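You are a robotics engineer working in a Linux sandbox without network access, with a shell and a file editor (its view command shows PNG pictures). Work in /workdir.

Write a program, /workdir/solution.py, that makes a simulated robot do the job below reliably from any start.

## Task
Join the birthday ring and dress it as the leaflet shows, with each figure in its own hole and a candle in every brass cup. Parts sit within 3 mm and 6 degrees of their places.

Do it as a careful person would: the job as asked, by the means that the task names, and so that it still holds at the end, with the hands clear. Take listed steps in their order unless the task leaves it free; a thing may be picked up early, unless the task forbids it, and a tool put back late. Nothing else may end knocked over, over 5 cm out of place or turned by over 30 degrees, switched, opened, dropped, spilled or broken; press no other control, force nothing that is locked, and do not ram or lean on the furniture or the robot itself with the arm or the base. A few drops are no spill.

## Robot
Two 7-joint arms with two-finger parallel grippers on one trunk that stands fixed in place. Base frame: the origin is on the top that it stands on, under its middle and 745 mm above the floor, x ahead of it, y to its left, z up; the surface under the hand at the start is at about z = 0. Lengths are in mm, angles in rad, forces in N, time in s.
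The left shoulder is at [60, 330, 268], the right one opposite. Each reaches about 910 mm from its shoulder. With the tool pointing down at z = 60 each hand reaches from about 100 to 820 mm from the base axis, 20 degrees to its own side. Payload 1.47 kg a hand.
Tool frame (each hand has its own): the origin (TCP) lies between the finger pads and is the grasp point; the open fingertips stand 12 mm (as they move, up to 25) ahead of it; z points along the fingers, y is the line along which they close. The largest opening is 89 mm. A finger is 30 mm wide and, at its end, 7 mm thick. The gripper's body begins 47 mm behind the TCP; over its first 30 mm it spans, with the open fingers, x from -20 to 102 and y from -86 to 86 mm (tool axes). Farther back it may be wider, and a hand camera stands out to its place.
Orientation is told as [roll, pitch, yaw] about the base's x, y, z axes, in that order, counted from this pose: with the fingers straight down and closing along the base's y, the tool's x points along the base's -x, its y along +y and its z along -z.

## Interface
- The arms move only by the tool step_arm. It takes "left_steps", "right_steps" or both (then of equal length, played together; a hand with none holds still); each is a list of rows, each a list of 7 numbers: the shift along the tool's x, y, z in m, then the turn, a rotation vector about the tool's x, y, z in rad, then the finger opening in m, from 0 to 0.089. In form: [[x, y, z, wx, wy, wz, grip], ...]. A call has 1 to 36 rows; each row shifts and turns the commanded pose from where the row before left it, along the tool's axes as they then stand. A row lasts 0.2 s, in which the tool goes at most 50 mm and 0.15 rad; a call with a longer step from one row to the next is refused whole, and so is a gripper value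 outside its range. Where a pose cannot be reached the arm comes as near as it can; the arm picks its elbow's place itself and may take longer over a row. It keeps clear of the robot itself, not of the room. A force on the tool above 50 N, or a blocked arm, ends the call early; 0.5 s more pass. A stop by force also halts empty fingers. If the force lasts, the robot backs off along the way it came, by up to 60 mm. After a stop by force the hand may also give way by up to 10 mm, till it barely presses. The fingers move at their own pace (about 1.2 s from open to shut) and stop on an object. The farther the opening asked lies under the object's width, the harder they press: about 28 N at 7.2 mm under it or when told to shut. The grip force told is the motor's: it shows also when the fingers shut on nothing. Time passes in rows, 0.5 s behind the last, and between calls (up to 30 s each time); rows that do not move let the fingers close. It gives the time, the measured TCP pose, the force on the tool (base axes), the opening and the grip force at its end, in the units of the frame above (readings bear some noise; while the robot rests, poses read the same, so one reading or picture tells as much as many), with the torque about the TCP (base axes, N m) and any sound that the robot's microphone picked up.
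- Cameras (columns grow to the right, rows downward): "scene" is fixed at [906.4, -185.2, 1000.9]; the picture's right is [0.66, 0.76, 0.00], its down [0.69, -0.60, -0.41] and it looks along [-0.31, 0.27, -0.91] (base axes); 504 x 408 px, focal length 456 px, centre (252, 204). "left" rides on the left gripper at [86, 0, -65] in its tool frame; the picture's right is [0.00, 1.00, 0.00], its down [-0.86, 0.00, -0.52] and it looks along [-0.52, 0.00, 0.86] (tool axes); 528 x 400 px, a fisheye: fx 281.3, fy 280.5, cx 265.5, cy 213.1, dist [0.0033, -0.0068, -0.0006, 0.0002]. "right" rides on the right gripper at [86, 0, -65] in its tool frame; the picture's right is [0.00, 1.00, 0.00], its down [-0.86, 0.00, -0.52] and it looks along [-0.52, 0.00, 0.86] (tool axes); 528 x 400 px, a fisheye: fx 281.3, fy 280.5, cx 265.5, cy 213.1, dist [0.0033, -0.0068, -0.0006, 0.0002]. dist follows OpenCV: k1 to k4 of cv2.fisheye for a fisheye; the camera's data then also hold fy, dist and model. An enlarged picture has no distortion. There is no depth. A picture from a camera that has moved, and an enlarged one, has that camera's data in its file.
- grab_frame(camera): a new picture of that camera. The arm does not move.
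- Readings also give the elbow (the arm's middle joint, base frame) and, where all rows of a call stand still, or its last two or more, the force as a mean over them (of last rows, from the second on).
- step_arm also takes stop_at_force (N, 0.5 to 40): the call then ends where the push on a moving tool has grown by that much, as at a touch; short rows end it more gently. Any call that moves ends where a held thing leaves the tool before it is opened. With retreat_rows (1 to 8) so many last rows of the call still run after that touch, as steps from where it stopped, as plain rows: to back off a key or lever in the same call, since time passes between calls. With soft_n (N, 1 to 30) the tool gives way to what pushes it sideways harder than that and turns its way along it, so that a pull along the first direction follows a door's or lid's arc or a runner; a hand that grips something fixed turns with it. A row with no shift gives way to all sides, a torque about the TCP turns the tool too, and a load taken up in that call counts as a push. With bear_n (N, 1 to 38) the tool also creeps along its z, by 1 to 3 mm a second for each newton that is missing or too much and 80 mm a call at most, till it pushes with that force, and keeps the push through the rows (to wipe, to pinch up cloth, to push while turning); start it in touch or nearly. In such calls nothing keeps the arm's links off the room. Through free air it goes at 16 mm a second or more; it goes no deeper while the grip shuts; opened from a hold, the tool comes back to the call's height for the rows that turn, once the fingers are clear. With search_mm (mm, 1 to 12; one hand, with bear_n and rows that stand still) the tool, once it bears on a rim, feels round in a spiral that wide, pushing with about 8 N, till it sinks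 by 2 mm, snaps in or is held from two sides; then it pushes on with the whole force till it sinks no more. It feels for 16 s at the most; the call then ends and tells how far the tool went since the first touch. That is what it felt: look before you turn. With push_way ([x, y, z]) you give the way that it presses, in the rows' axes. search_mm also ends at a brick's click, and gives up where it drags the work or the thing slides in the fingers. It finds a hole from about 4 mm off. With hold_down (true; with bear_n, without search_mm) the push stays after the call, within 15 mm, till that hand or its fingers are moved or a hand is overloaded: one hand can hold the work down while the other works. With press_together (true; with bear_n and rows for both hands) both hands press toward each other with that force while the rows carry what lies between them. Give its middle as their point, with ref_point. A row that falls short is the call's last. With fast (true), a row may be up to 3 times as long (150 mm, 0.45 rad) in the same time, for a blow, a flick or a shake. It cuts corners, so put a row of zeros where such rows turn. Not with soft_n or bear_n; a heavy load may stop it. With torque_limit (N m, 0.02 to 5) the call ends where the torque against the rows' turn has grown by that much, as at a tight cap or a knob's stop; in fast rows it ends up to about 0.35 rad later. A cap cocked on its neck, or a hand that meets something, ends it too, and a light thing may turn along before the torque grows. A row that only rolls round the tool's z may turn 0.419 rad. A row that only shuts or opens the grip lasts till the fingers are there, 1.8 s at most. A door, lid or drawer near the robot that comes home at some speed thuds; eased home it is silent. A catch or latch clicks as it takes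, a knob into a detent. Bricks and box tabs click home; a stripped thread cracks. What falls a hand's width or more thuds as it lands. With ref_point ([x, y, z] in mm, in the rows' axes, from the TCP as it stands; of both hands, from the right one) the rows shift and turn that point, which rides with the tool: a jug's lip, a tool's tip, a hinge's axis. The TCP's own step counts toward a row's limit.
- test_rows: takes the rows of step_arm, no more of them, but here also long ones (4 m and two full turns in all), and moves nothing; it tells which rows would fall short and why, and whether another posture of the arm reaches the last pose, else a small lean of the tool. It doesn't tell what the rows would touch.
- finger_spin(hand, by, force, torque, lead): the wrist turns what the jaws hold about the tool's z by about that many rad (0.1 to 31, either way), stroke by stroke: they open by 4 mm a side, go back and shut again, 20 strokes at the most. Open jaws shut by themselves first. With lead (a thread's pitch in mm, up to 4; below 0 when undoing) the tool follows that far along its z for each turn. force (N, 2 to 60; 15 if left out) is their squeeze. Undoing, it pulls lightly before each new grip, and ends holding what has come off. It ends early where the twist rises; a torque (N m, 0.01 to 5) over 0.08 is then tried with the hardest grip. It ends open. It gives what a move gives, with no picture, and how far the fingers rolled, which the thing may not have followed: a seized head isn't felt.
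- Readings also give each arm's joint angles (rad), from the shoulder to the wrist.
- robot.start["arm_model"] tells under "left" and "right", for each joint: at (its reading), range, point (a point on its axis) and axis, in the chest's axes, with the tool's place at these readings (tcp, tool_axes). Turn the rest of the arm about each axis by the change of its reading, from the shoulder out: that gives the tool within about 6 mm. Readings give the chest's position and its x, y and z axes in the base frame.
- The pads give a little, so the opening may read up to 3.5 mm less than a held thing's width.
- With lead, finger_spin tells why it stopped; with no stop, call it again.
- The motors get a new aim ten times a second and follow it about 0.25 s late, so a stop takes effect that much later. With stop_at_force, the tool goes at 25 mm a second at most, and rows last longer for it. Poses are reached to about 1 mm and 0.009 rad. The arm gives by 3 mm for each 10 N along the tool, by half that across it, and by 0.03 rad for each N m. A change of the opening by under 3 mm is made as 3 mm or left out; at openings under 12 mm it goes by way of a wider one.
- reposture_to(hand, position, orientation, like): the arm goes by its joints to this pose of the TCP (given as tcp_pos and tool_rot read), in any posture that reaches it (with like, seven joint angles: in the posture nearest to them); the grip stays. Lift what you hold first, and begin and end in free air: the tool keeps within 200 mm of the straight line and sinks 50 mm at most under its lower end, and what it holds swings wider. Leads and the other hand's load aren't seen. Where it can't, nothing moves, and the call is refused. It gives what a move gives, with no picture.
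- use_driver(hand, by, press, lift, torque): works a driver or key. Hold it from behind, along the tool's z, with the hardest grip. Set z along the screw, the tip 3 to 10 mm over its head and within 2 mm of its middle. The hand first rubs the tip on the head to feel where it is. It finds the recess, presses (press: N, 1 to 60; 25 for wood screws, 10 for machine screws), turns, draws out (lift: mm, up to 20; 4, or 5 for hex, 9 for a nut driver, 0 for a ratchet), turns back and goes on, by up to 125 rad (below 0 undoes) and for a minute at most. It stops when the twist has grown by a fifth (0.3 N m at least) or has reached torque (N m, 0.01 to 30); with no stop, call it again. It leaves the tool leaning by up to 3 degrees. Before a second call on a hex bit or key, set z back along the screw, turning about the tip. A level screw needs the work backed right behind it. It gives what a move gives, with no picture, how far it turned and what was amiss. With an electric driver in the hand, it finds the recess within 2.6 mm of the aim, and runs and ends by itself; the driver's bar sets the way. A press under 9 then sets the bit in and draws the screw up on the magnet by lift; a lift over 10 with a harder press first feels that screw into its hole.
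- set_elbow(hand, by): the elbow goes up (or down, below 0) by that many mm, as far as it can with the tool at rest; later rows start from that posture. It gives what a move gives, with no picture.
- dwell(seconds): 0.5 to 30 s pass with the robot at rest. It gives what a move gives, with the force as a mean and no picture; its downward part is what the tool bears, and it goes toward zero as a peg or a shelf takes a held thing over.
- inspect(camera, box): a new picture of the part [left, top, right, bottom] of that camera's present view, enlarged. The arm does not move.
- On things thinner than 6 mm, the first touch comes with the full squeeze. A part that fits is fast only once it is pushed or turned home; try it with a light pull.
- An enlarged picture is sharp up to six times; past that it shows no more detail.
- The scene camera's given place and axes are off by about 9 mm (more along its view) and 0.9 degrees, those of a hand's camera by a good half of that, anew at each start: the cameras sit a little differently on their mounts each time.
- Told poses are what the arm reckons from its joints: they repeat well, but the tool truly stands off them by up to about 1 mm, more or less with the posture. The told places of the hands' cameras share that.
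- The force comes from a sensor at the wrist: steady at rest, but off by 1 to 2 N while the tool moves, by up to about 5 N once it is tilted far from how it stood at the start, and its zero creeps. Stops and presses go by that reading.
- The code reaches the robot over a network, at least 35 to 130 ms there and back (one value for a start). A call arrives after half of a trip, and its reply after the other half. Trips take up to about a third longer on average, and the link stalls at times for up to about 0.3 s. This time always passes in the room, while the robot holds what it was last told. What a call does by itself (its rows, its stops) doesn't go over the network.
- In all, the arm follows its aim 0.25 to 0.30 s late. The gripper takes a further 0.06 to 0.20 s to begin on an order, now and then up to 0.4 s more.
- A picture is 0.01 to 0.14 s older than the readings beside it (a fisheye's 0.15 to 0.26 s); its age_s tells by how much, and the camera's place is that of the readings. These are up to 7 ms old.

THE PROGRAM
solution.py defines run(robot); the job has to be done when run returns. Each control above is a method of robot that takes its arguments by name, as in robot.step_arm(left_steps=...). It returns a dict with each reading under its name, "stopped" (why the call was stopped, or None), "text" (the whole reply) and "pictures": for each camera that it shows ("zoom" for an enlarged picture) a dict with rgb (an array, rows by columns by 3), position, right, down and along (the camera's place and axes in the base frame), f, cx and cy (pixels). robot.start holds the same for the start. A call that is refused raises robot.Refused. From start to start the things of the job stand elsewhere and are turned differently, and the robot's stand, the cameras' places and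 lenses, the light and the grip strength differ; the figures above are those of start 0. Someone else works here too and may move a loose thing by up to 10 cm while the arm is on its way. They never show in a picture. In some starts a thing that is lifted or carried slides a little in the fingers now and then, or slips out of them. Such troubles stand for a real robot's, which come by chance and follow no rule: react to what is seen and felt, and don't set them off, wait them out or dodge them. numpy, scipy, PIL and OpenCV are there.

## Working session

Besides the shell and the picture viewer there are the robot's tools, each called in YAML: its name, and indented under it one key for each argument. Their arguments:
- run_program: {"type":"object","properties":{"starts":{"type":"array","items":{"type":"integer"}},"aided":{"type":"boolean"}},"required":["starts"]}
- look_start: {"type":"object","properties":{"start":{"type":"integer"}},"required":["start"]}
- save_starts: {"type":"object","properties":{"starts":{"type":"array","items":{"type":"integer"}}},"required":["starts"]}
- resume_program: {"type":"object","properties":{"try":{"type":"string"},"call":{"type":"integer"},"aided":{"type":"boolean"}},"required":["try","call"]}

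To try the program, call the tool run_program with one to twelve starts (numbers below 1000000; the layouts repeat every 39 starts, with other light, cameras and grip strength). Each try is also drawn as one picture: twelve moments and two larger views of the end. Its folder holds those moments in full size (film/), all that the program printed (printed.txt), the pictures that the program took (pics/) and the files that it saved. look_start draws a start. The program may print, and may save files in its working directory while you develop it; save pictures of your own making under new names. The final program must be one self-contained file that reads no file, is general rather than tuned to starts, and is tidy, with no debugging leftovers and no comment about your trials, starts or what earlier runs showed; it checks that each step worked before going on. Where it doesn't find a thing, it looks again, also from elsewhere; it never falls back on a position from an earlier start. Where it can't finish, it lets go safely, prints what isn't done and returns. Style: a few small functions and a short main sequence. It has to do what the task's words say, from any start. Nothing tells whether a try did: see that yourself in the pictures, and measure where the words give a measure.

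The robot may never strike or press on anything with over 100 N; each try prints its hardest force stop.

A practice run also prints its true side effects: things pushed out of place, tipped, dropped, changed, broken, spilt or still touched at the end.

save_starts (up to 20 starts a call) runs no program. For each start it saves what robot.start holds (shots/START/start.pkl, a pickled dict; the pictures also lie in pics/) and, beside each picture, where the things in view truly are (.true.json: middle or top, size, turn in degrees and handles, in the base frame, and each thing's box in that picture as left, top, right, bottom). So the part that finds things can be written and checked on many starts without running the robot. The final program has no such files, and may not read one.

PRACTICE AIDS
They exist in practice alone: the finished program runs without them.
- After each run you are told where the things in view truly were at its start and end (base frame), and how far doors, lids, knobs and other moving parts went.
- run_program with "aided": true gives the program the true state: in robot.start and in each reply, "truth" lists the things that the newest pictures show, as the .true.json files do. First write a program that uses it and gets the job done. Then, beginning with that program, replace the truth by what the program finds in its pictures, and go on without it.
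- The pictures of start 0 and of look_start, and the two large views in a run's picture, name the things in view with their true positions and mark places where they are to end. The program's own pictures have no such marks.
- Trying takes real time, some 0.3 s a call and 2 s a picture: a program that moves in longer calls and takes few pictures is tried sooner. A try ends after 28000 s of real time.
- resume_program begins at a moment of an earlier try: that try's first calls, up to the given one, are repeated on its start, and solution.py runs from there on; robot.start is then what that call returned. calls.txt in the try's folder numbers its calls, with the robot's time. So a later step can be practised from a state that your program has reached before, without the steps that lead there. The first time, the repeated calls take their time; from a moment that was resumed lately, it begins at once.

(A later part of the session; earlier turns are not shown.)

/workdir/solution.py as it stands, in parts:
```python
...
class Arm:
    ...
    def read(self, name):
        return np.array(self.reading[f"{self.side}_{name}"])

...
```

run_program:
  starts: [473,474,508,514,518,519,520,524,533,536,541,545]

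```text
start 473: the program ran to its end; ended at 1438 s after 647 calls; force stops 0; side effects: none; picture: runs/049_start473/film.png
truly, at the start (base frame, mm): yellow ring quarter middle [567.0, -303.0, 19.0], turned 88.0 degrees; red ring quarter middle [694.0, -189.0, 19.0], turned -37.0 degrees; blue ring quarter middle [432.0, -185.0, 19.0], turned -97.0 degrees; brass candle cup middle [728.0, 11.0, 23.0], turned 172.0 degrees; brass candle cup middle [650.0, 198.0, 25.0], turned 90.0 degrees; brass candle cup middle [514.0, 224.0, 23.0], turned -67.0 degrees; brass candle cup middle [596.0, 340.0, 23.0], turned 52.0 degrees; birthday candle middle [470.0, 144.0, 49.0], turned 90.0 degrees; birthday candle middle [470.0, 198.0, 49.0], turned 90.0 degrees; birthday candle middle [470.0, 252.0, 49.0], turned 90.0 degrees; birthday candle middle [470.0, 306.0, 49.0], turned 90.0 degrees; turned toadstool figure middle [627.0, 401.0, 29.0], turned 171.0 degrees; turned fir figure middle [711.0, -84.0, 44.0], turned 87.0 degrees; turned acorn figure middle [515.0, 386.0, 30.0], turned -147.0 degrees; turned gnome figure middle [591.0, 222.0, 45.0], turned -166.0 degrees; birthday ring leaflet middle [285.0, 0.0, 133.0], turned 90.0 degrees
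truly, at the end (base frame, mm): yellow ring quarter middle [547.0, -71.0, 19.0], turned -180.0 degrees; red ring quarter middle [617.0, 1.0, 19.0], turned -90.0 degrees; blue ring quarter middle [546.0, 70.0, 19.0], turned 0.0 degrees; brass candle cup middle [516.0, -73.0, 31.0], turned 98.0 degrees; brass candle cup middle [619.0, -30.0, 31.0], turned 53.0 degrees; brass candle cup middle [473.0, 31.0, 31.0], turned -98.0 degrees; brass candle cup middle [577.0, 72.0, 31.0], turned 7.0 degrees; birthday candle middle [474.0, 31.0, 71.0], turned 70.0 degrees; birthday candle middle [517.0, -74.0, 71.0], turned 46.0 degrees; birthday candle middle [619.0, -31.0, 71.0], turned 45.0 degrees; birthday candle middle [577.0, 72.0, 71.0], turned 60.0 degrees; turned toadstool figure middle [473.0, -30.0, 46.0], turned 96.0 degrees; turned fir figure middle [577.0, -73.0, 52.0], turned 122.0 degrees; turned acorn figure middle [620.0, 31.0, 47.0], turned -167.0 degrees; turned gnome figure middle [516.0, 73.0, 53.0], turned 172.0 degrees

start 474: the program ran to its end; ended at 1894 s after 830 calls; force stops 0; side effects: none; picture: runs/049_start474/film.png
truly, at the start (base frame, mm): yellow ring quarter middle [561.0, -293.0, 19.0], turned -83.0 degrees; red ring quarter middle [654.0, -165.0, 19.0], turned 10.0 degrees; blue ring quarter middle [654.0, -298.0, 19.0], turned -83.0 degrees; brass candle cup middle [498.0, 34.0, 23.0], turned 53.0 degrees; brass candle cup middle [447.0, 295.0, 23.0], turned 158.0 degrees; brass candle cup middle [625.0, 270.0, 24.0], turned 36.0 degrees; brass candle cup middle [601.0, 339.0, 14.0], turned -151.0 degrees; birthday candle middle [420.0, 94.0, 49.0], turned 90.0 degrees; birthday candle middle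 [420.0, 148.0, 49.0], turned 90.0 degrees; birthday candle middle [420.0, 202.0, 49.0], turned 90.0 degrees; birthday candle middle [420.0, 256.0, 49.0], turned 90.0 degrees; turned toadstool figure middle [539.0, 200.0, 38.0], turned 157.0 degrees; turned fir figure middle [674.0, 217.0, 44.0], turned 105.0 degrees; turned acorn figure middle [543.0, 354.0, 30.0], turned -63.0 degrees; turned gnome figure middle [480.0, 159.0, 45.0], turned 68.0 degrees; birthday ring leaflet middle [232.0, -19.0, 133.0], turned 91.0 degrees
truly, at the end (base frame, mm): yellow ring quarter middle [496.0, -117.0, 19.0], turned -179.0 degrees; red ring quarter middle [564.0, -45.0, 19.0], turned -89.0 degrees; blue ring quarter middle [493.0, 23.0, 19.0], turned 1.0 degrees; brass candle cup middle [421.0, -18.0, 31.0], turned 103.0 degrees; brass candle cup middle [465.0, -121.0, 31.0], turned 137.0 degrees; brass candle cup middle [567.0, -76.0, 31.0], turned 8.0 degrees; brass candle cup middle [523.0, 26.0, 31.0], turned 153.0 degrees; birthday candle middle [421.0, -18.0, 71.0], turned 73.0 degrees; birthday candle middle [465.0, -121.0, 71.0], turned 42.0 degrees; birthday candle middle [567.0, -76.0, 71.0], turned 36.0 degrees; birthday candle middle [523.0, 26.0, 71.0], turned 50.0 degrees; turned toadstool figure middle [421.0, -78.0, 46.0], turned 119.0 degrees; turned fir figure middle [526.0, -119.0, 52.0], turned 52.0 degrees; turned acorn figure middle [566.0, -15.0, 47.0], turned -103.0 degrees; turned gnome figure middle [463.0, 25.0, 53.0], turned 53.0 degrees
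Setback: the cup is not where it was.

start 508: the program ran to its end; ended at 1618 s after 709 calls; force stops 0; side effects: none; picture: runs/049_start508/film.png
truly, at the start (base frame, mm): yellow ring quarter middle [469.0, -215.0, 19.0], turned 90.0 degrees; red ring quarter middle [600.0, -296.0, 19.0], turned 125.0 degrees; blue ring quarter middle [374.0, -215.0, 19.0], turned 90.0 degrees; brass candle cup middle [626.0, -170.0, 23.0], turned 0.0 degrees; brass candle cup middle [508.0, 249.0, 23.0], turned 101.0 degrees; brass candle cup middle [511.0, 382.0, 14.0], turned 93.0 degrees; brass candle cup middle [409.0, 395.0, 13.0], turned 38.0 degrees; birthday candle middle [370.0, 144.0, 49.0], turned 90.0 degrees; birthday candle middle [370.0, 198.0, 49.0], turned 90.0 degrees; birthday candle middle [370.0, 252.0, 49.0], turned 90.0 degrees; birthday candle middle [370.0, 306.0, 49.0], turned 90.0 degrees; turned toadstool figure middle [460.0, 252.0, 40.0], turned 90.0 degrees; turned fir figure middle [627.0, 70.0, 44.0], turned -101.0 degrees; turned acorn figure middle [427.0, 314.0, 39.0], turned 157.0 degrees; turned gnome figure middle [487.0, 330.0, 45.0], turned 100.0 degrees; green ring quarter middle [375.0, 0.0, 19.0], turned 90.0 degrees
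truly, at the end (base frame, mm): yellow ring quarter middle [444.0, -70.0, 19.0], turned 180.0 degrees; red ring quarter middle [516.0, 1.0, 19.0], turned -90.0 degrees; blue ring quarter middle [446.0, 71.0, 19.0], turned -1.0 degrees; brass candle cup middle [414.0, -72.0, 31.0], turned 23.0 degrees; brass candle cup middle [372.0, 30.0, 31.0], turned 55.0 degrees; brass candle cup middle [518.0, -29.0, 31.0], turned 33.0 degrees; brass candle cup middle [476.0, 73.0, 31.0], turned 36.0 degrees; birthday candle middle [372.0, 30.0, 71.0], turned 86.0 degrees; birthday candle middle [414.0, -72.0, 71.0], turned 37.0 degrees; birthday candle middle [519.0, -29.0, 71.0], turned 112.0 degrees; birthday candle middle [476.0, 73.0, 71.0], turned 108.0 degrees; turned toadstool figure middle [371.0, -30.0, 46.0], turned 68.0 degrees; turned fir figure middle [474.0, -73.0, 52.0], turned -129.0 degrees; turned acorn figure middle [519.0, 31.0, 47.0], turned 132.0 degrees; turned gnome figure middle [416.0, 74.0, 53.0], turned 62.0 degrees

start 514: the program ran to its end; ended at 1842 s after 815 calls; force stops 0; side effects: none; picture: runs/049_start514/film.png
truly, at the start (base frame, mm): yellow ring quarter middle [579.0, -303.0, 19.0], turned 97.0 degrees; red ring quarter middle [721.0, -24.0, 19.0], turned -125.0 degrees; blue ring quarter middle [436.0, -242.0, 19.0], turned -99.0 degrees; brass candle cup middle [744.0, 133.0, 13.0], turned 81.0 degrees; brass candle cup middle [699.0, 247.0, 23.0], turned 71.0 degrees; brass candle cup middle [681.0, 303.0, 23.0], turned 100.0 degrees; brass candle cup middle [570.0, 332.0, 24.0], turned 168.0 degrees; birthday candle middle [470.0, 144.0, 49.0], turned 90.0 degrees; birthday candle middle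 [470.0, 198.0, 49.0], turned 90.0 degrees; birthday candle middle [470.0, 252.0, 49.0], turned 90.0 degrees; birthday candle middle [470.0, 306.0, 49.0], turned 90.0 degrees; turned toadstool figure middle [486.0, 364.0, 38.0], turned -27.0 degrees; turned fir figure middle [624.0, 91.0, 23.0], turned 46.0 degrees; turned acorn figure middle [633.0, 378.0, 30.0], turned 58.0 degrees; turned gnome figure middle [566.0, 403.0, 36.0], turned -76.0 degrees; birthday ring leaflet middle [285.0, 0.0, 133.0], turned 90.0 degrees
truly, at the end (base frame, mm): yellow ring quarter middle [546.0, -71.0, 19.0], turned 180.0 degrees; red ring quarter middle [616.0, -1.0, 19.0], turned -90.0 degrees; blue ring quarter middle [545.0, 69.0, 19.0], turned 0.0 degrees; brass candle cup middle [473.0, 29.0, 31.0], turned 51.0 degrees; brass candle cup middle [516.0, -74.0, 31.0], turned 11.0 degrees; brass candle cup middle [619.0, -31.0, 31.0], turned 36.0 degrees; brass candle cup middle [576.0, 72.0, 31.0], turned 120.0 degrees; birthday candle middle [474.0, 29.0, 71.0], turned 82.0 degrees; birthday candle middle [516.0, -74.0, 71.0], turned 61.0 degrees; birthday candle middle [619.0, -31.0, 71.0], turned 38.0 degrees; birthday candle middle [576.0, 72.0, 71.0], turned 59.0 degrees; turned toadstool figure middle [473.0, -32.0, 46.0], turned -61.0 degrees; turned fir figure middle [576.0, -74.0, 52.0], turned -99.0 degrees; turned acorn figure middle [619.0, 29.0, 47.0], turned 8.0 degrees; turned gnome figure middle [516.0, 72.0, 53.0], turned -137.0 degrees
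Setback: the blue quarter has slipped.

start 518: the program ran to its end; ended at 1936 s after 827 calls; force stops 0; side effects: none; picture: runs/049_start518/film.png
truly, at the start (base frame, mm): yellow ring quarter middle [469.0, -165.0, 19.0], turned 90.0 degrees; red ring quarter middle [595.0, -169.0, 19.0], turned -10.0 degrees; blue ring quarter middle [346.0, -174.0, 19.0], turned -103.0 degrees; brass candle cup middle [617.0, 38.0, 23.0], turned 102.0 degrees; brass candle cup middle [601.0, 327.0, 23.0], turned 56.0 degrees; brass candle cup middle [412.0, 319.0, 23.0], turned -24.0 degrees; brass candle cup middle [491.0, 306.0, 23.0], turned 131.0 degrees; birthday candle middle [370.0, 194.0, 49.0], turned 90.0 degrees; birthday candle middle [370.0, 248.0, 49.0], turned 90.0 degrees; birthday candle middle [370.0, 302.0, 49.0], turned 90.0 degrees; birthday candle middle [370.0, 356.0, 49.0], turned 90.0 degrees; turned toadstool figure middle [415.0, 255.0, 38.0], turned -116.0 degrees; turned fir figure middle [440.0, 131.0, 44.0], turned -64.0 degrees; turned acorn figure middle [588.0, 435.0, 30.0], turned -156.0 degrees; turned gnome figure middle [511.0, 411.0, 45.0], turned 143.0 degrees; green ring quarter middle [375.0, 50.0, 19.0], turned 90.0 degrees
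truly, at the end (base frame, mm): yellow ring quarter middle [446.0, -19.0, 19.0], turned -180.0 degrees; red ring quarter middle [516.0, 51.0, 19.0], turned -90.0 degrees; blue ring quarter middle [445.0, 122.0, 19.0], turned 0.0 degrees; brass candle cup middle [416.0, -22.0, 31.0], turned 91.0 degrees; brass candle cup middle [476.0, 124.0, 31.0], turned 14.0 degrees; brass candle cup middle [372.0, 81.0, 31.0], turned -37.0 degrees; brass candle cup middle [519.0, 20.0, 31.0], turned 112.0 degrees; birthday candle middle [372.0, 81.0, 71.0], turned 82.0 degrees; birthday candle middle [416.0, -22.0, 71.0], turned 101.0 degrees; birthday candle middle [520.0, 20.0, 71.0], turned 118.0 degrees; birthday candle middle [476.0, 124.0, 71.0], turned 96.0 degrees; turned toadstool figure middle [373.0, 21.0, 46.0], turned -127.0 degrees; turned fir figure middle [476.0, -22.0, 52.0], turned -100.0 degrees; turned acorn figure middle [519.0, 81.0, 47.0], turned 143.0 degrees; turned gnome figure middle [416.0, 125.0, 53.0], turned 83.0 degrees
Setback: the yellow quarter has slipped.
Setback: the cup has slipped.

start 519: the program ran to its end; ended at 1592 s after 690 calls; force stops 0; side effects: none; picture: runs/049_start519/film.png
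truly, at the start (base frame, mm): yellow ring quarter middle [469.0, -265.0, 19.0], turned 90.0 degrees; red ring quarter middle [612.0, -226.0, 19.0], turned -40.0 degrees; blue ring quarter middle [374.0, -265.0, 19.0], turned 90.0 degrees; brass candle cup middle [596.0, -27.0, 23.0], turned 166.0 degrees; brass candle cup middle [590.0, 152.0, 23.0], turned -85.0 degrees; brass candle cup middle [597.0, 259.0, 23.0], turned 147.0 degrees; brass candle cup middle [542.0, 317.0, 23.0], turned 0.0 degrees; birthday candle middle [370.0, 94.0, 49.0], turned 90.0 degrees; birthday candle middle [370.0, 148.0, 49.0], turned 90.0 degrees; birthday candle middle [370.0, 202.0, 49.0], turned 90.0 degrees; birthday candle middle [370.0, 256.0, 49.0], turned 90.0 degrees; turned toadstool figure middle [422.0, 174.0, 38.0], turned -100.0 degrees; turned fir figure middle [331.0, 99.0, 44.0], turned -87.0 degrees; turned acorn figure middle [411.0, 334.0, 30.0], turned 7.0 degrees; turned gnome figure middle [478.0, 303.0, 45.0], turned -123.0 degrees; green ring quarter middle [375.0, -50.0, 19.0], turned 90.0 degrees
truly, at the end (base frame, mm): yellow ring quarter middle [446.0, -120.0, 19.0], turned -180.0 degrees; red ring quarter middle [516.0, -50.0, 19.0], turned -90.0 degrees; blue ring quarter middle [445.0, 20.0, 19.0], turned 0.0 degrees; brass candle cup middle [373.0, -21.0, 31.0], turned 175.0 degrees; brass candle cup middle [416.0, -123.0, 31.0], turned -138.0 degrees; brass candle cup middle [519.0, -80.0, 31.0], turned 85.0 degrees; brass candle cup middle [475.0, 23.0, 31.0], turned -45.0 degrees; birthday candle middle [373.0, -21.0, 71.0], turned 80.0 degrees; birthday candle middle [416.0, -123.0, 71.0], turned 45.0 degrees; birthday candle middle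 [519.0, -80.0, 71.0], turned 40.0 degrees; birthday candle middle [475.0, 23.0, 71.0], turned 55.0 degrees; turned toadstool figure middle [373.0, -81.0, 46.0], turned -115.0 degrees; turned fir figure middle [476.0, -123.0, 52.0], turned -129.0 degrees; turned acorn figure middle [518.0, -20.0, 47.0], turned -3.0 degrees; turned gnome figure middle [415.0, 23.0, 53.0], turned -155.0 degrees

start 520: the program ran to its end; ended at 1867 s after 785 calls; force stops 0; side effects: none; picture: runs/049_start520/film.png
truly, at the start (base frame, mm): yellow ring quarter middle [469.0, -265.0, 19.0], turned 90.0 degrees; red ring quarter middle [610.0, -240.0, 19.0], turned 35.0 degrees; blue ring quarter middle [364.0, -324.0, 19.0], turned 69.0 degrees; brass candle cup middle [626.0, 85.0, 23.0], turned -31.0 degrees; brass candle cup middle [506.0, 145.0, 23.0], turned 121.0 degrees; brass candle cup middle [601.0, 259.0, 23.0], turned 111.0 degrees; brass candle cup middle [597.0, 319.0, 23.0], turned -98.0 degrees; birthday candle middle [370.0, 94.0, 49.0], turned 90.0 degrees; birthday candle middle [370.0, 148.0, 49.0], turned 90.0 degrees; birthday candle middle [370.0, 202.0, 49.0], turned 90.0 degrees; birthday candle middle [370.0, 256.0, 49.0], turned 90.0 degrees; turned toadstool figure middle [410.0, 348.0, 29.0], turned 113.0 degrees; turned fir figure middle [287.0, 53.0, 28.0], turned 96.0 degrees; turned acorn figure middle [493.0, 291.0, 39.0], turned -93.0 degrees; turned gnome figure middle [408.0, 146.0, 45.0], turned 92.0 degrees; birthday ring leaflet middle [185.0, -50.0, 133.0], turned 90.0 degrees
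truly, at the end (base frame, mm): yellow ring quarter middle [446.0, -119.0, 19.0], turned -179.0 degrees; red ring quarter middle [515.0, -48.0, 19.0], turned -89.0 degrees; blue ring quarter middle [443.0, 21.0, 19.0], turned 1.0 degrees; brass candle cup middle [416.0, -122.0, 31.0], turned -76.0 degrees; brass candle cup middle [371.0, -20.0, 31.0], turned 83.0 degrees; brass candle cup middle [518.0, -78.0, 31.0], turned 58.0 degrees; brass candle cup middle [474.0, 24.0, 31.0], turned -159.0 degrees; birthday candle middle [371.0, -20.0, 71.0], turned 84.0 degrees; birthday candle middle [416.0, -123.0, 71.0], turned 95.0 degrees; birthday candle middle [518.0, -78.0, 71.0], turned 32.0 degrees; birthday candle middle [474.0, 24.0, 71.0], turned 121.0 degrees; turned toadstool figure middle [372.0, -81.0, 46.0], turned 76.0 degrees; turned fir figure middle [477.0, -121.0, 52.0], turned 57.0 degrees; turned acorn figure middle [518.0, -18.0, 47.0], turned 64.0 degrees; turned gnome figure middle [413.0, 23.0, 53.0], turned 72.0 degrees
Setback: the acorn is not where it was.

start 524: the program ran to its end; ended at 1569 s after 698 calls; force stops 0; side effects: none; picture: runs/049_start524/film.png
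truly, at the start (base frame, mm): yellow ring quarter middle [564.0, -266.0, 19.0], turned 80.0 degrees; red ring quarter middle [721.0, -244.0, 19.0], turned 96.0 degrees; blue ring quarter middle [474.0, -215.0, 19.0], turned 90.0 degrees; brass candle cup middle [746.0, 237.0, 13.0], turned 85.0 degrees; brass candle cup middle [610.0, 223.0, 23.0], turned -123.0 degrees; brass candle cup middle [703.0, 291.0, 23.0], turned -11.0 degrees; brass candle cup middle [615.0, 290.0, 23.0], turned 147.0 degrees; birthday candle middle [470.0, 144.0, 49.0], turned 90.0 degrees; birthday candle middle [470.0, 198.0, 49.0], turned 90.0 degrees; birthday candle middle [470.0, 252.0, 49.0], turned 90.0 degrees; birthday candle middle [470.0, 306.0, 49.0], turned 90.0 degrees; turned toadstool figure middle [522.0, 267.0, 38.0], turned 135.0 degrees; turned fir figure middle [658.0, 66.0, 44.0], turned 133.0 degrees; turned acorn figure middle [652.0, 353.0, 39.0], turned 151.0 degrees; turned gnome figure middle [552.0, 427.0, 12.0], turned -5.0 degrees; green ring quarter middle [475.0, 0.0, 19.0], turned 90.0 degrees
truly, at the end (base frame, mm): yellow ring quarter middle [546.0, -70.0, 19.0], turned -179.0 degrees; red ring quarter middle [616.0, 2.0, 19.0], turned -89.0 degrees; blue ring quarter middle [544.0, 71.0, 19.0], turned 0.0 degrees; brass candle cup middle [619.0, -29.0, 31.0], turned 9.0 degrees; brass candle cup middle [471.0, 31.0, 31.0], turned -173.0 degrees; brass candle cup middle [574.0, 73.0, 31.0], turned -51.0 degrees; brass candle cup middle [515.0, -73.0, 31.0], turned 84.0 degrees; birthday candle middle [471.0, 31.0, 71.0], turned 73.0 degrees; birthday candle middle [516.0, -74.0, 71.0], turned 45.0 degrees; birthday candle middle [619.0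, -30.0, 71.0], turned 41.0 degrees; birthday candle middle [574.0, 73.0, 71.0], turned 61.0 degrees; turned toadstool figure middle [472.0, -30.0, 46.0], turned 103.0 degrees; turned fir figure middle [576.0, -73.0, 52.0], turned 123.0 degrees; turned acorn figure middle [618.0, 31.0, 47.0], turned 110.0 degrees; turned gnome figure middle [514.0, 74.0, 53.0], turned 99.0 degrees

start 533: the program ran to its end; ended at 2261 s after 916 calls; force stops 0; side effects: none; picture: runs/049_start533/film.png
truly, at the start (base frame, mm): yellow ring quarter middle [469.0, -265.0, 19.0], turned 90.0 degrees; red ring quarter middle [598.0, -309.0, 19.0], turned -81.0 degrees; blue ring quarter middle [341.0, -365.0, 19.0], turned -41.0 degrees; brass candle cup middle [640.0, -116.0, 14.0], turned 11.0 degrees; brass candle cup middle [397.0, 329.0, 14.0], turned -137.0 degrees; brass candle cup middle [459.0, 333.0, 14.0], turned 97.0 degrees; brass candle cup middle [593.0, 336.0, 14.0], turned 123.0 degrees; birthday candle middle [370.0, 94.0, 49.0], turned 90.0 degrees; birthday candle middle [369.0, 147.0, 49.0], turned 91.0 degrees; birthday candle middle [370.0, 202.0, 49.0], turned 90.0 degrees; birthday candle middle [370.0, 256.0, 49.0], turned 90.0 degrees; turned toadstool figure middle [504.0, 184.0, 38.0], turned 179.0 degrees; turned fir figure middle [481.0, 60.0, 44.0], turned 125.0 degrees; turned acorn figure middle [419.0, 224.0, 39.0], turned 68.0 degrees; turned gnome figure middle [395.0, 159.0, 29.0], turned -1.0 degrees; green ring quarter middle [375.0, -50.0, 19.0], turned 90.0 degrees
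truly, at the end (base frame, mm): yellow ring quarter middle [445.0, -119.0, 19.0], turned 180.0 degrees; red ring quarter middle [516.0, -50.0, 19.0], turned -90.0 degrees; blue ring quarter middle [446.0, 21.0, 19.0], turned 0.0 degrees; brass candle cup middle [372.0, -19.0, 31.0], turned 83.0 degrees; brass candle cup middle [415.0, -122.0, 31.0], turned -173.0 degrees; brass candle cup middle [518.0, -80.0, 31.0], turned 83.0 degrees; brass candle cup middle [476.0, 23.0, 31.0], turned 36.0 degrees; birthday candle middle [372.0, -19.0, 71.0], turned 91.0 degrees; birthday candle middle [414.0, -122.0, 71.0], turned 44.0 degrees; birthday candle middle [518.0, -80.0, 71.0], turned 45.0 degrees; birthday candle middle [477.0, 22.0, 71.0], turned 124.0 degrees; turned toadstool figure middle [372.0, -79.0, 46.0], turned 147.0 degrees; turned fir figure middle [476.0, -122.0, 52.0], turned 112.0 degrees; turned acorn figure middle [519.0, -20.0, 47.0], turned 23.0 degrees; turned gnome figure middle [416.0, 23.0, 53.0], turned 37.0 degrees
Setback: the cup is not where it was.
Setback: the left hand did not get there: it fell short.

start 536: the program ran to its end; ended at 1668 s after 712 calls; force stops 0; side effects: none; picture: runs/049_start536/film.png
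truly, at the start (base frame, mm): yellow ring quarter middle [577.0, -80.0, 19.0], turned 168.0 degrees; red ring quarter middle [658.0, -334.0, 19.0], turned 136.0 degrees; blue ring quarter middle [368.0, -451.0, 19.0], turned -33.0 degrees; brass candle cup middle [696.0, -170.0, 13.0], turned -121.0 degrees; brass candle cup middle [557.0, 166.0, 23.0], turned 61.0 degrees; brass candle cup middle [620.0, 209.0, 23.0], turned 156.0 degrees; brass candle cup middle [600.0, 102.0, 25.0], turned -39.0 degrees; birthday candle middle [420.0, -6.0, 49.0], turned 90.0 degrees; birthday candle middle [420.0, 48.0, 49.0], turned 90.0 degrees; birthday candle middle [420.0, 102.0, 49.0], turned 90.0 degrees; birthday candle middle [420.0, 156.0, 49.0], turned 90.0 degrees; turned toadstool figure middle [510.0, 102.0, 40.0], turned 90.0 degrees; turned fir figure middle [462.0, -5.0, 44.0], turned -52.0 degrees; turned acorn figure middle [650.0, 71.0, 39.0], turned -67.0 degrees; turned gnome figure middle [510.0, 48.0, 47.0], turned 90.0 degrees; green ring quarter middle [425.0, -150.0, 19.0], turned 90.0 degrees
truly, at the end (base frame, mm): yellow ring quarter middle [496.0, -220.0, 19.0], turned 180.0 degrees; red ring quarter middle [567.0, -149.0, 19.0], turned -90.0 degrees; blue ring quarter middle [496.0, -78.0, 19.0], turned 0.0 degrees; brass candle cup middle [466.0, -222.0, 31.0], turned -140.0 degrees; brass candle cup middle [570.0, -179.0, 31.0], turned 147.0 degrees; brass candle cup middle [527.0, -75.0, 31.0], turned 96.0 degrees; brass candle cup middle [423.0, -118.0, 31.0], turned -78.0 degrees; birthday candle middle [423.0, -118.0, 71.0], turned 68.0 degrees; birthday candle middle [466.0, -222.0, 71.0], turned 41.0 degrees; birthday candle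 middle [570.0, -179.0, 71.0], turned 42.0 degrees; birthday candle middle [527.0, -76.0, 71.0], turned 49.0 degrees; turned toadstool figure middle [423.0, -179.0, 46.0], turned 53.0 degrees; turned fir figure middle [526.0, -223.0, 52.0], turned -83.0 degrees; turned acorn figure middle [570.0, -119.0, 47.0], turned -100.0 degrees; turned gnome figure middle [466.0, -75.0, 53.0], turned 73.0 degrees

start 541: the program ran to its end; ended at 1868 s after 823 calls; force stops 0; side effects: none; picture: runs/049_start541/film.png
truly, at the start (base frame, mm): yellow ring quarter middle [469.0, -265.0, 19.0], turned 90.0 degrees; red ring quarter middle [589.0, -39.0, 19.0], turned 115.0 degrees; blue ring quarter middle [318.0, -333.0, 19.0], turned -30.0 degrees; brass candle cup middle [442.0, 7.0, 23.0], turned 116.0 degrees; brass candle cup middle [581.0, 230.0, 23.0], turned -132.0 degrees; brass candle cup middle [598.0, 164.0, 23.0], turned 111.0 degrees; brass candle cup middle [542.0, 290.0, 23.0], turned -85.0 degrees; birthday candle middle [370.0, 94.0, 49.0], turned 90.0 degrees; birthday candle middle [370.0, 148.0, 49.0], turned 90.0 degrees; birthday candle middle [370.0, 202.0, 49.0], turned 90.0 degrees; birthday candle middle [370.0, 256.0, 49.0], turned 90.0 degrees; turned toadstool figure middle [550.0, 350.0, 29.0], turned -169.0 degrees; turned fir figure middle [403.0, -159.0, 44.0], turned -25.0 degrees; turned acorn figure middle [603.0, 317.0, 39.0], turned 11.0 degrees; turned gnome figure middle [405.0, 331.0, 36.0], turned 9.0 degrees; green ring quarter middle [375.0, -50.0, 19.0], turned 90.0 degrees
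truly, at the end (base frame, mm): yellow ring quarter middle [445.0, -120.0, 19.0], turned -180.0 degrees; red ring quarter middle [516.0, -49.0, 19.0], turned -90.0 degrees; blue ring quarter middle [445.0, 21.0, 19.0], turned 0.0 degrees; brass candle cup middle [373.0, -19.0, 31.0], turned 96.0 degrees; brass candle cup middle [519.0, -80.0, 31.0], turned -179.0 degrees; brass candle cup middle [415.0, -123.0, 31.0], turned 56.0 degrees; brass candle cup middle [475.0, 24.0, 31.0], turned -127.0 degrees; birthday candle middle [373.0, -19.0, 71.0], turned 85.0 degrees; birthday candle middle [416.0, -123.0, 71.0], turned 87.0 degrees; birthday candle middle [519.0, -80.0, 71.0], turned 87.0 degrees; birthday candle middle [475.0, 25.0, 71.0], turned 114.0 degrees; turned toadstool figure middle [373.0, -80.0, 46.0], turned 108.0 degrees; turned fir figure middle [476.0, -123.0, 52.0], turned -6.0 degrees; turned acorn figure middle [519.0, -19.0, 47.0], turned -49.0 degrees; turned gnome figure middle [415.0, 23.0, 53.0], turned -4.0 degrees
Setback: the cup has slipped.

start 545: the program ran to its end; ended at 1652 s after 724 calls; force stops 0; side effects: none; picture: runs/049_start545/film.png
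truly, at the start (base frame, mm): yellow ring quarter middle [604.0, -308.0, 19.0], turned -112.0 degrees; red ring quarter middle [634.0, -108.0, 18.0], turned -109.0 degrees; blue ring quarter middle [386.0, -267.0, 19.0], turned 14.0 degrees; brass candle cup middle [488.0, 52.0, 23.0], turned 153.0 degrees; brass candle cup middle [550.0, 198.0, 25.0], turned 90.0 degrees; brass candle cup middle [414.0, 302.0, 23.0], turned -104.0 degrees; brass candle cup middle [524.0, 254.0, 24.0], turned 154.0 degrees; birthday candle middle [370.0, 144.0, 49.0], turned 90.0 degrees; birthday candle middle [370.0, 198.0, 49.0], turned 90.0 degrees; birthday candle middle [370.0, 252.0, 49.0], turned 90.0 degrees; birthday candle middle [370.0, 306.0, 49.0], turned 90.0 degrees; turned toadstool figure middle [460.0, 252.0, 40.0], turned 90.0 degrees; turned fir figure middle [614.0, 256.0, 44.0], turned -135.0 degrees; turned acorn figure middle [545.0, 361.0, 39.0], turned 126.0 degrees; turned gnome figure middle [473.0, 430.0, 12.0], turned 88.0 degrees; green ring quarter middle [375.0, 0.0, 19.0], turned 90.0 degrees
truly, at the end (base frame, mm): yellow ring quarter middle [447.0, -69.0, 19.0], turned -180.0 degrees; red ring quarter middle [517.0, 2.0, 19.0], turned -90.0 degrees; blue ring quarter middle [446.0, 72.0, 19.0], turned 1.0 degrees; brass candle cup middle [373.0, 31.0, 31.0], turned 95.0 degrees; brass candle cup middle [417.0, -71.0, 31.0], turned 38.0 degrees; brass candle cup middle [476.0, 75.0, 31.0], turned -116.0 degrees; brass candle cup middle [520.0, -28.0, 31.0], turned 131.0 degrees; birthday candle middle [373.0, 30.0, 71.0], turned 71.0 degrees; birthday candle middle [417.0, -71.0, 71.0], turned 37.0 degrees; birthday candle middle [520.0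, -27.0, 71.0], turned 141.0 degrees; birthday candle middle [476.0, 75.0, 71.0], turned 109.0 degrees; turned toadstool figure middle [374.0, -30.0, 46.0], turned 66.0 degrees; turned fir figure middle [477.0, -71.0, 52.0], turned 172.0 degrees; turned acorn figure middle [519.0, 33.0, 47.0], turned 78.0 degrees; turned gnome figure middle [416.0, 74.0, 53.0], turned 39.0 degrees
```

```bash
cd /workdir && python - <<'E'
s=open('e77.py').read()
a=s.index('E={');b=s.index('pol=')
E='''E={473:"547 -71 -180 617 1 -90 546 70 0|516 -73 619 -30 473 31 577 72|474 31 517 -74 619 -31 577 72|473 -30 577 -73 620 31 516 73",
474:"496 -117 -179 564 -45 -89 493 23 1|421 -18 465 -121 567 -76 523 26|421 -18 465 -121 567 -76 523 26|421 -78 526 -119 566 -15 463 25",
508:"444 -70 180 516 1 -90 446 71 -1|414 -72 372 30 518 -29 476 73|372 30 414 -72 519 -29 476 73|371 -30 474 -73 519 31 416 74",
514:"546 -71 180 616 -1 -90 545 69 0|473 29 516 -74 619 -31 576 72|474 29 516 -74 619 -31 576 72|473 -32 576 -74 619 29 516 72",
518:"446 -19 -180 516 51 -90 445 122 0|416 -22 476 124 372 81 519 20|372 81 416 -22 520 20 476 124|373 21 476 -22 519 81 416 125",
519:"446 -120 -180 516 -50 -90 445 20 0|373 -21 416 -123 519 -80 475 23|373 -21 416 -123 519 -80 475 23|373 -81 476 -123 518 -20 415 23",
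520:"446 -119 -179 515 -48 -89 443 21 1|416 -122 371 -20 518 -78 474 24|371 -20 416 -123 518 -78 474 24|372 -81 477 -121 518 -18 413 23",
524:"546 -70 -179 616 2 -89 544 71 0|619 -29 471 31 574 73 515 -73|471 31 516 -74 619 -30 574 73|472 -30 576 -73 618 31 514 74",
533:"445 -119 180 516 -50 -90 446 21 0|372 -19 415 -122 518 -80 476 23|372 -19 414 -122 518 -80 477 22|372 -79 476 -122 519 -20 416 23",
536:"496 -220 180 567 -149 -90 496 -78 0|466 -222 570 -179 527 -75 423 -118|423 -118 466 -222 570 -179 527 -76|423 -179 526 -223 570 -119 466 -75",
541:"445 -120 -180 516 -49 -90 445 21 0|373 -19 519 -80 415 -123 475 24|373 -19 416 -123 519 -80 475 25|373 -80 476 -123 519 -19 415 23",
545:"447 -69 -180 517 2 -90 446 72 1|373 31 417 -71 476 75 520 -28|373 30 417 -71 520 -27 476 75|374 -30 477 -71 519 33 416 74"}
'''
exec(s[:a]+E+s[b:])
E
cat runs/049_start*/printed.txt | sort | uniq -c
cmp solution.py tmp/final_049.py && cmp solution.py runs/049_start545/solution.py && echo "file on disk = file tried"
grep -n -E "open\(|pickle|truth|debug|TODO" solution.py
python - <<'E'
import cv2,glob,numpy as np
ims=[]
for d in sorted(glob.glob('/workdir/runs/049_start*')):
    f=sorted(glob.glob(d+'/film/*'));im=cv2.imread(d+'/film.png')[400:600,960:1280]
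    im=cv2.imread([x for x in f if 'end' not in x][-1]) if f else im
    im=cv2.resize(im,(378,306),interpolation=cv2.INTER_AREA);cv2.putText(im,d[-3:],(4,18),0,.6,(0,0,0),2);ims.append(im)
print(f);cv2.imwrite('/workdir/tmp/a.png',np.vstack([np.hstack(ims[i:i+4]) for i in range(0,12,4)]))
E
```

```text
473 worst mm 1.2 worst deg 0.0 | ring moved [ 1.5 -0.1] turned -0.0
474 worst mm 0.9 worst deg 0.0 | ring moved [-1.  3.] turned 1.0
508 worst mm 1.4 worst deg 0.8 | ring moved [0.1 0.6] turned -0.2
514 worst mm 1.1 worst deg 0.1 | ring moved [ 1.  -1.1] turned 0.1
518 worst mm 1.4 worst deg 0.0 | ring moved [0.8 1. ] turned 0.0
519 worst mm 0.7 worst deg 0.4 | ring moved [ 0.6 -0.2] turned 0.4
520 worst mm 0.9 worst deg 0.0 | ring moved [-0.2  0.8] turned 1.0
524 worst mm 1.3 worst deg 0.5 | ring moved [-0.   0.4] turned 0.5
533 worst mm 1.5 worst deg 0.4 | ring moved [0.4 0.5] turned -0.4
536 worst mm 1.2 worst deg 0.2 | ring moved [1.4 1.2] turned -0.2
541 worst mm 1.5 worst deg 0.2 | ring moved [0.6 0.5] turned 0.2
545 worst mm 1.0 worst deg 0.7 | ring moved [1.5 1.6] turned 0.7
      1 Setback: the acorn is not where it was.
      1 Setback: the blue quarter has slipped.
      2 Setback: the cup has slipped.
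      2 Setback: the cup is not where it was.
      1 Setback: the left hand did not get there: it fell short.
      1 Setback: the yellow quarter has slipped.
file on disk = file tried
['/workdir/runs/049_start545/film/00_0s.png', '/workdir/runs/049_start545/film/01_58s.png', '/workdir/runs/049_start545/film/02_111s.png', '/workdir/runs/049_start545/film/03_171s.png', '/workdir/runs/049_start545/film/04_297s.png', '/workdir/runs/049_start545/film/05_428s.png', '/workdir/runs/049_start545/film/06_532s.png', '/workdir/runs/049_start545/film/07_743s.png', '/workdir/runs/049_start545/film/08_1023s.png', '/workdir/runs/049_start545/film/09_1262s.png', '/workdir/runs/049_start545/film/10_1480s.png', '/workdir/runs/049_start545/film/11_1652s.png']
```

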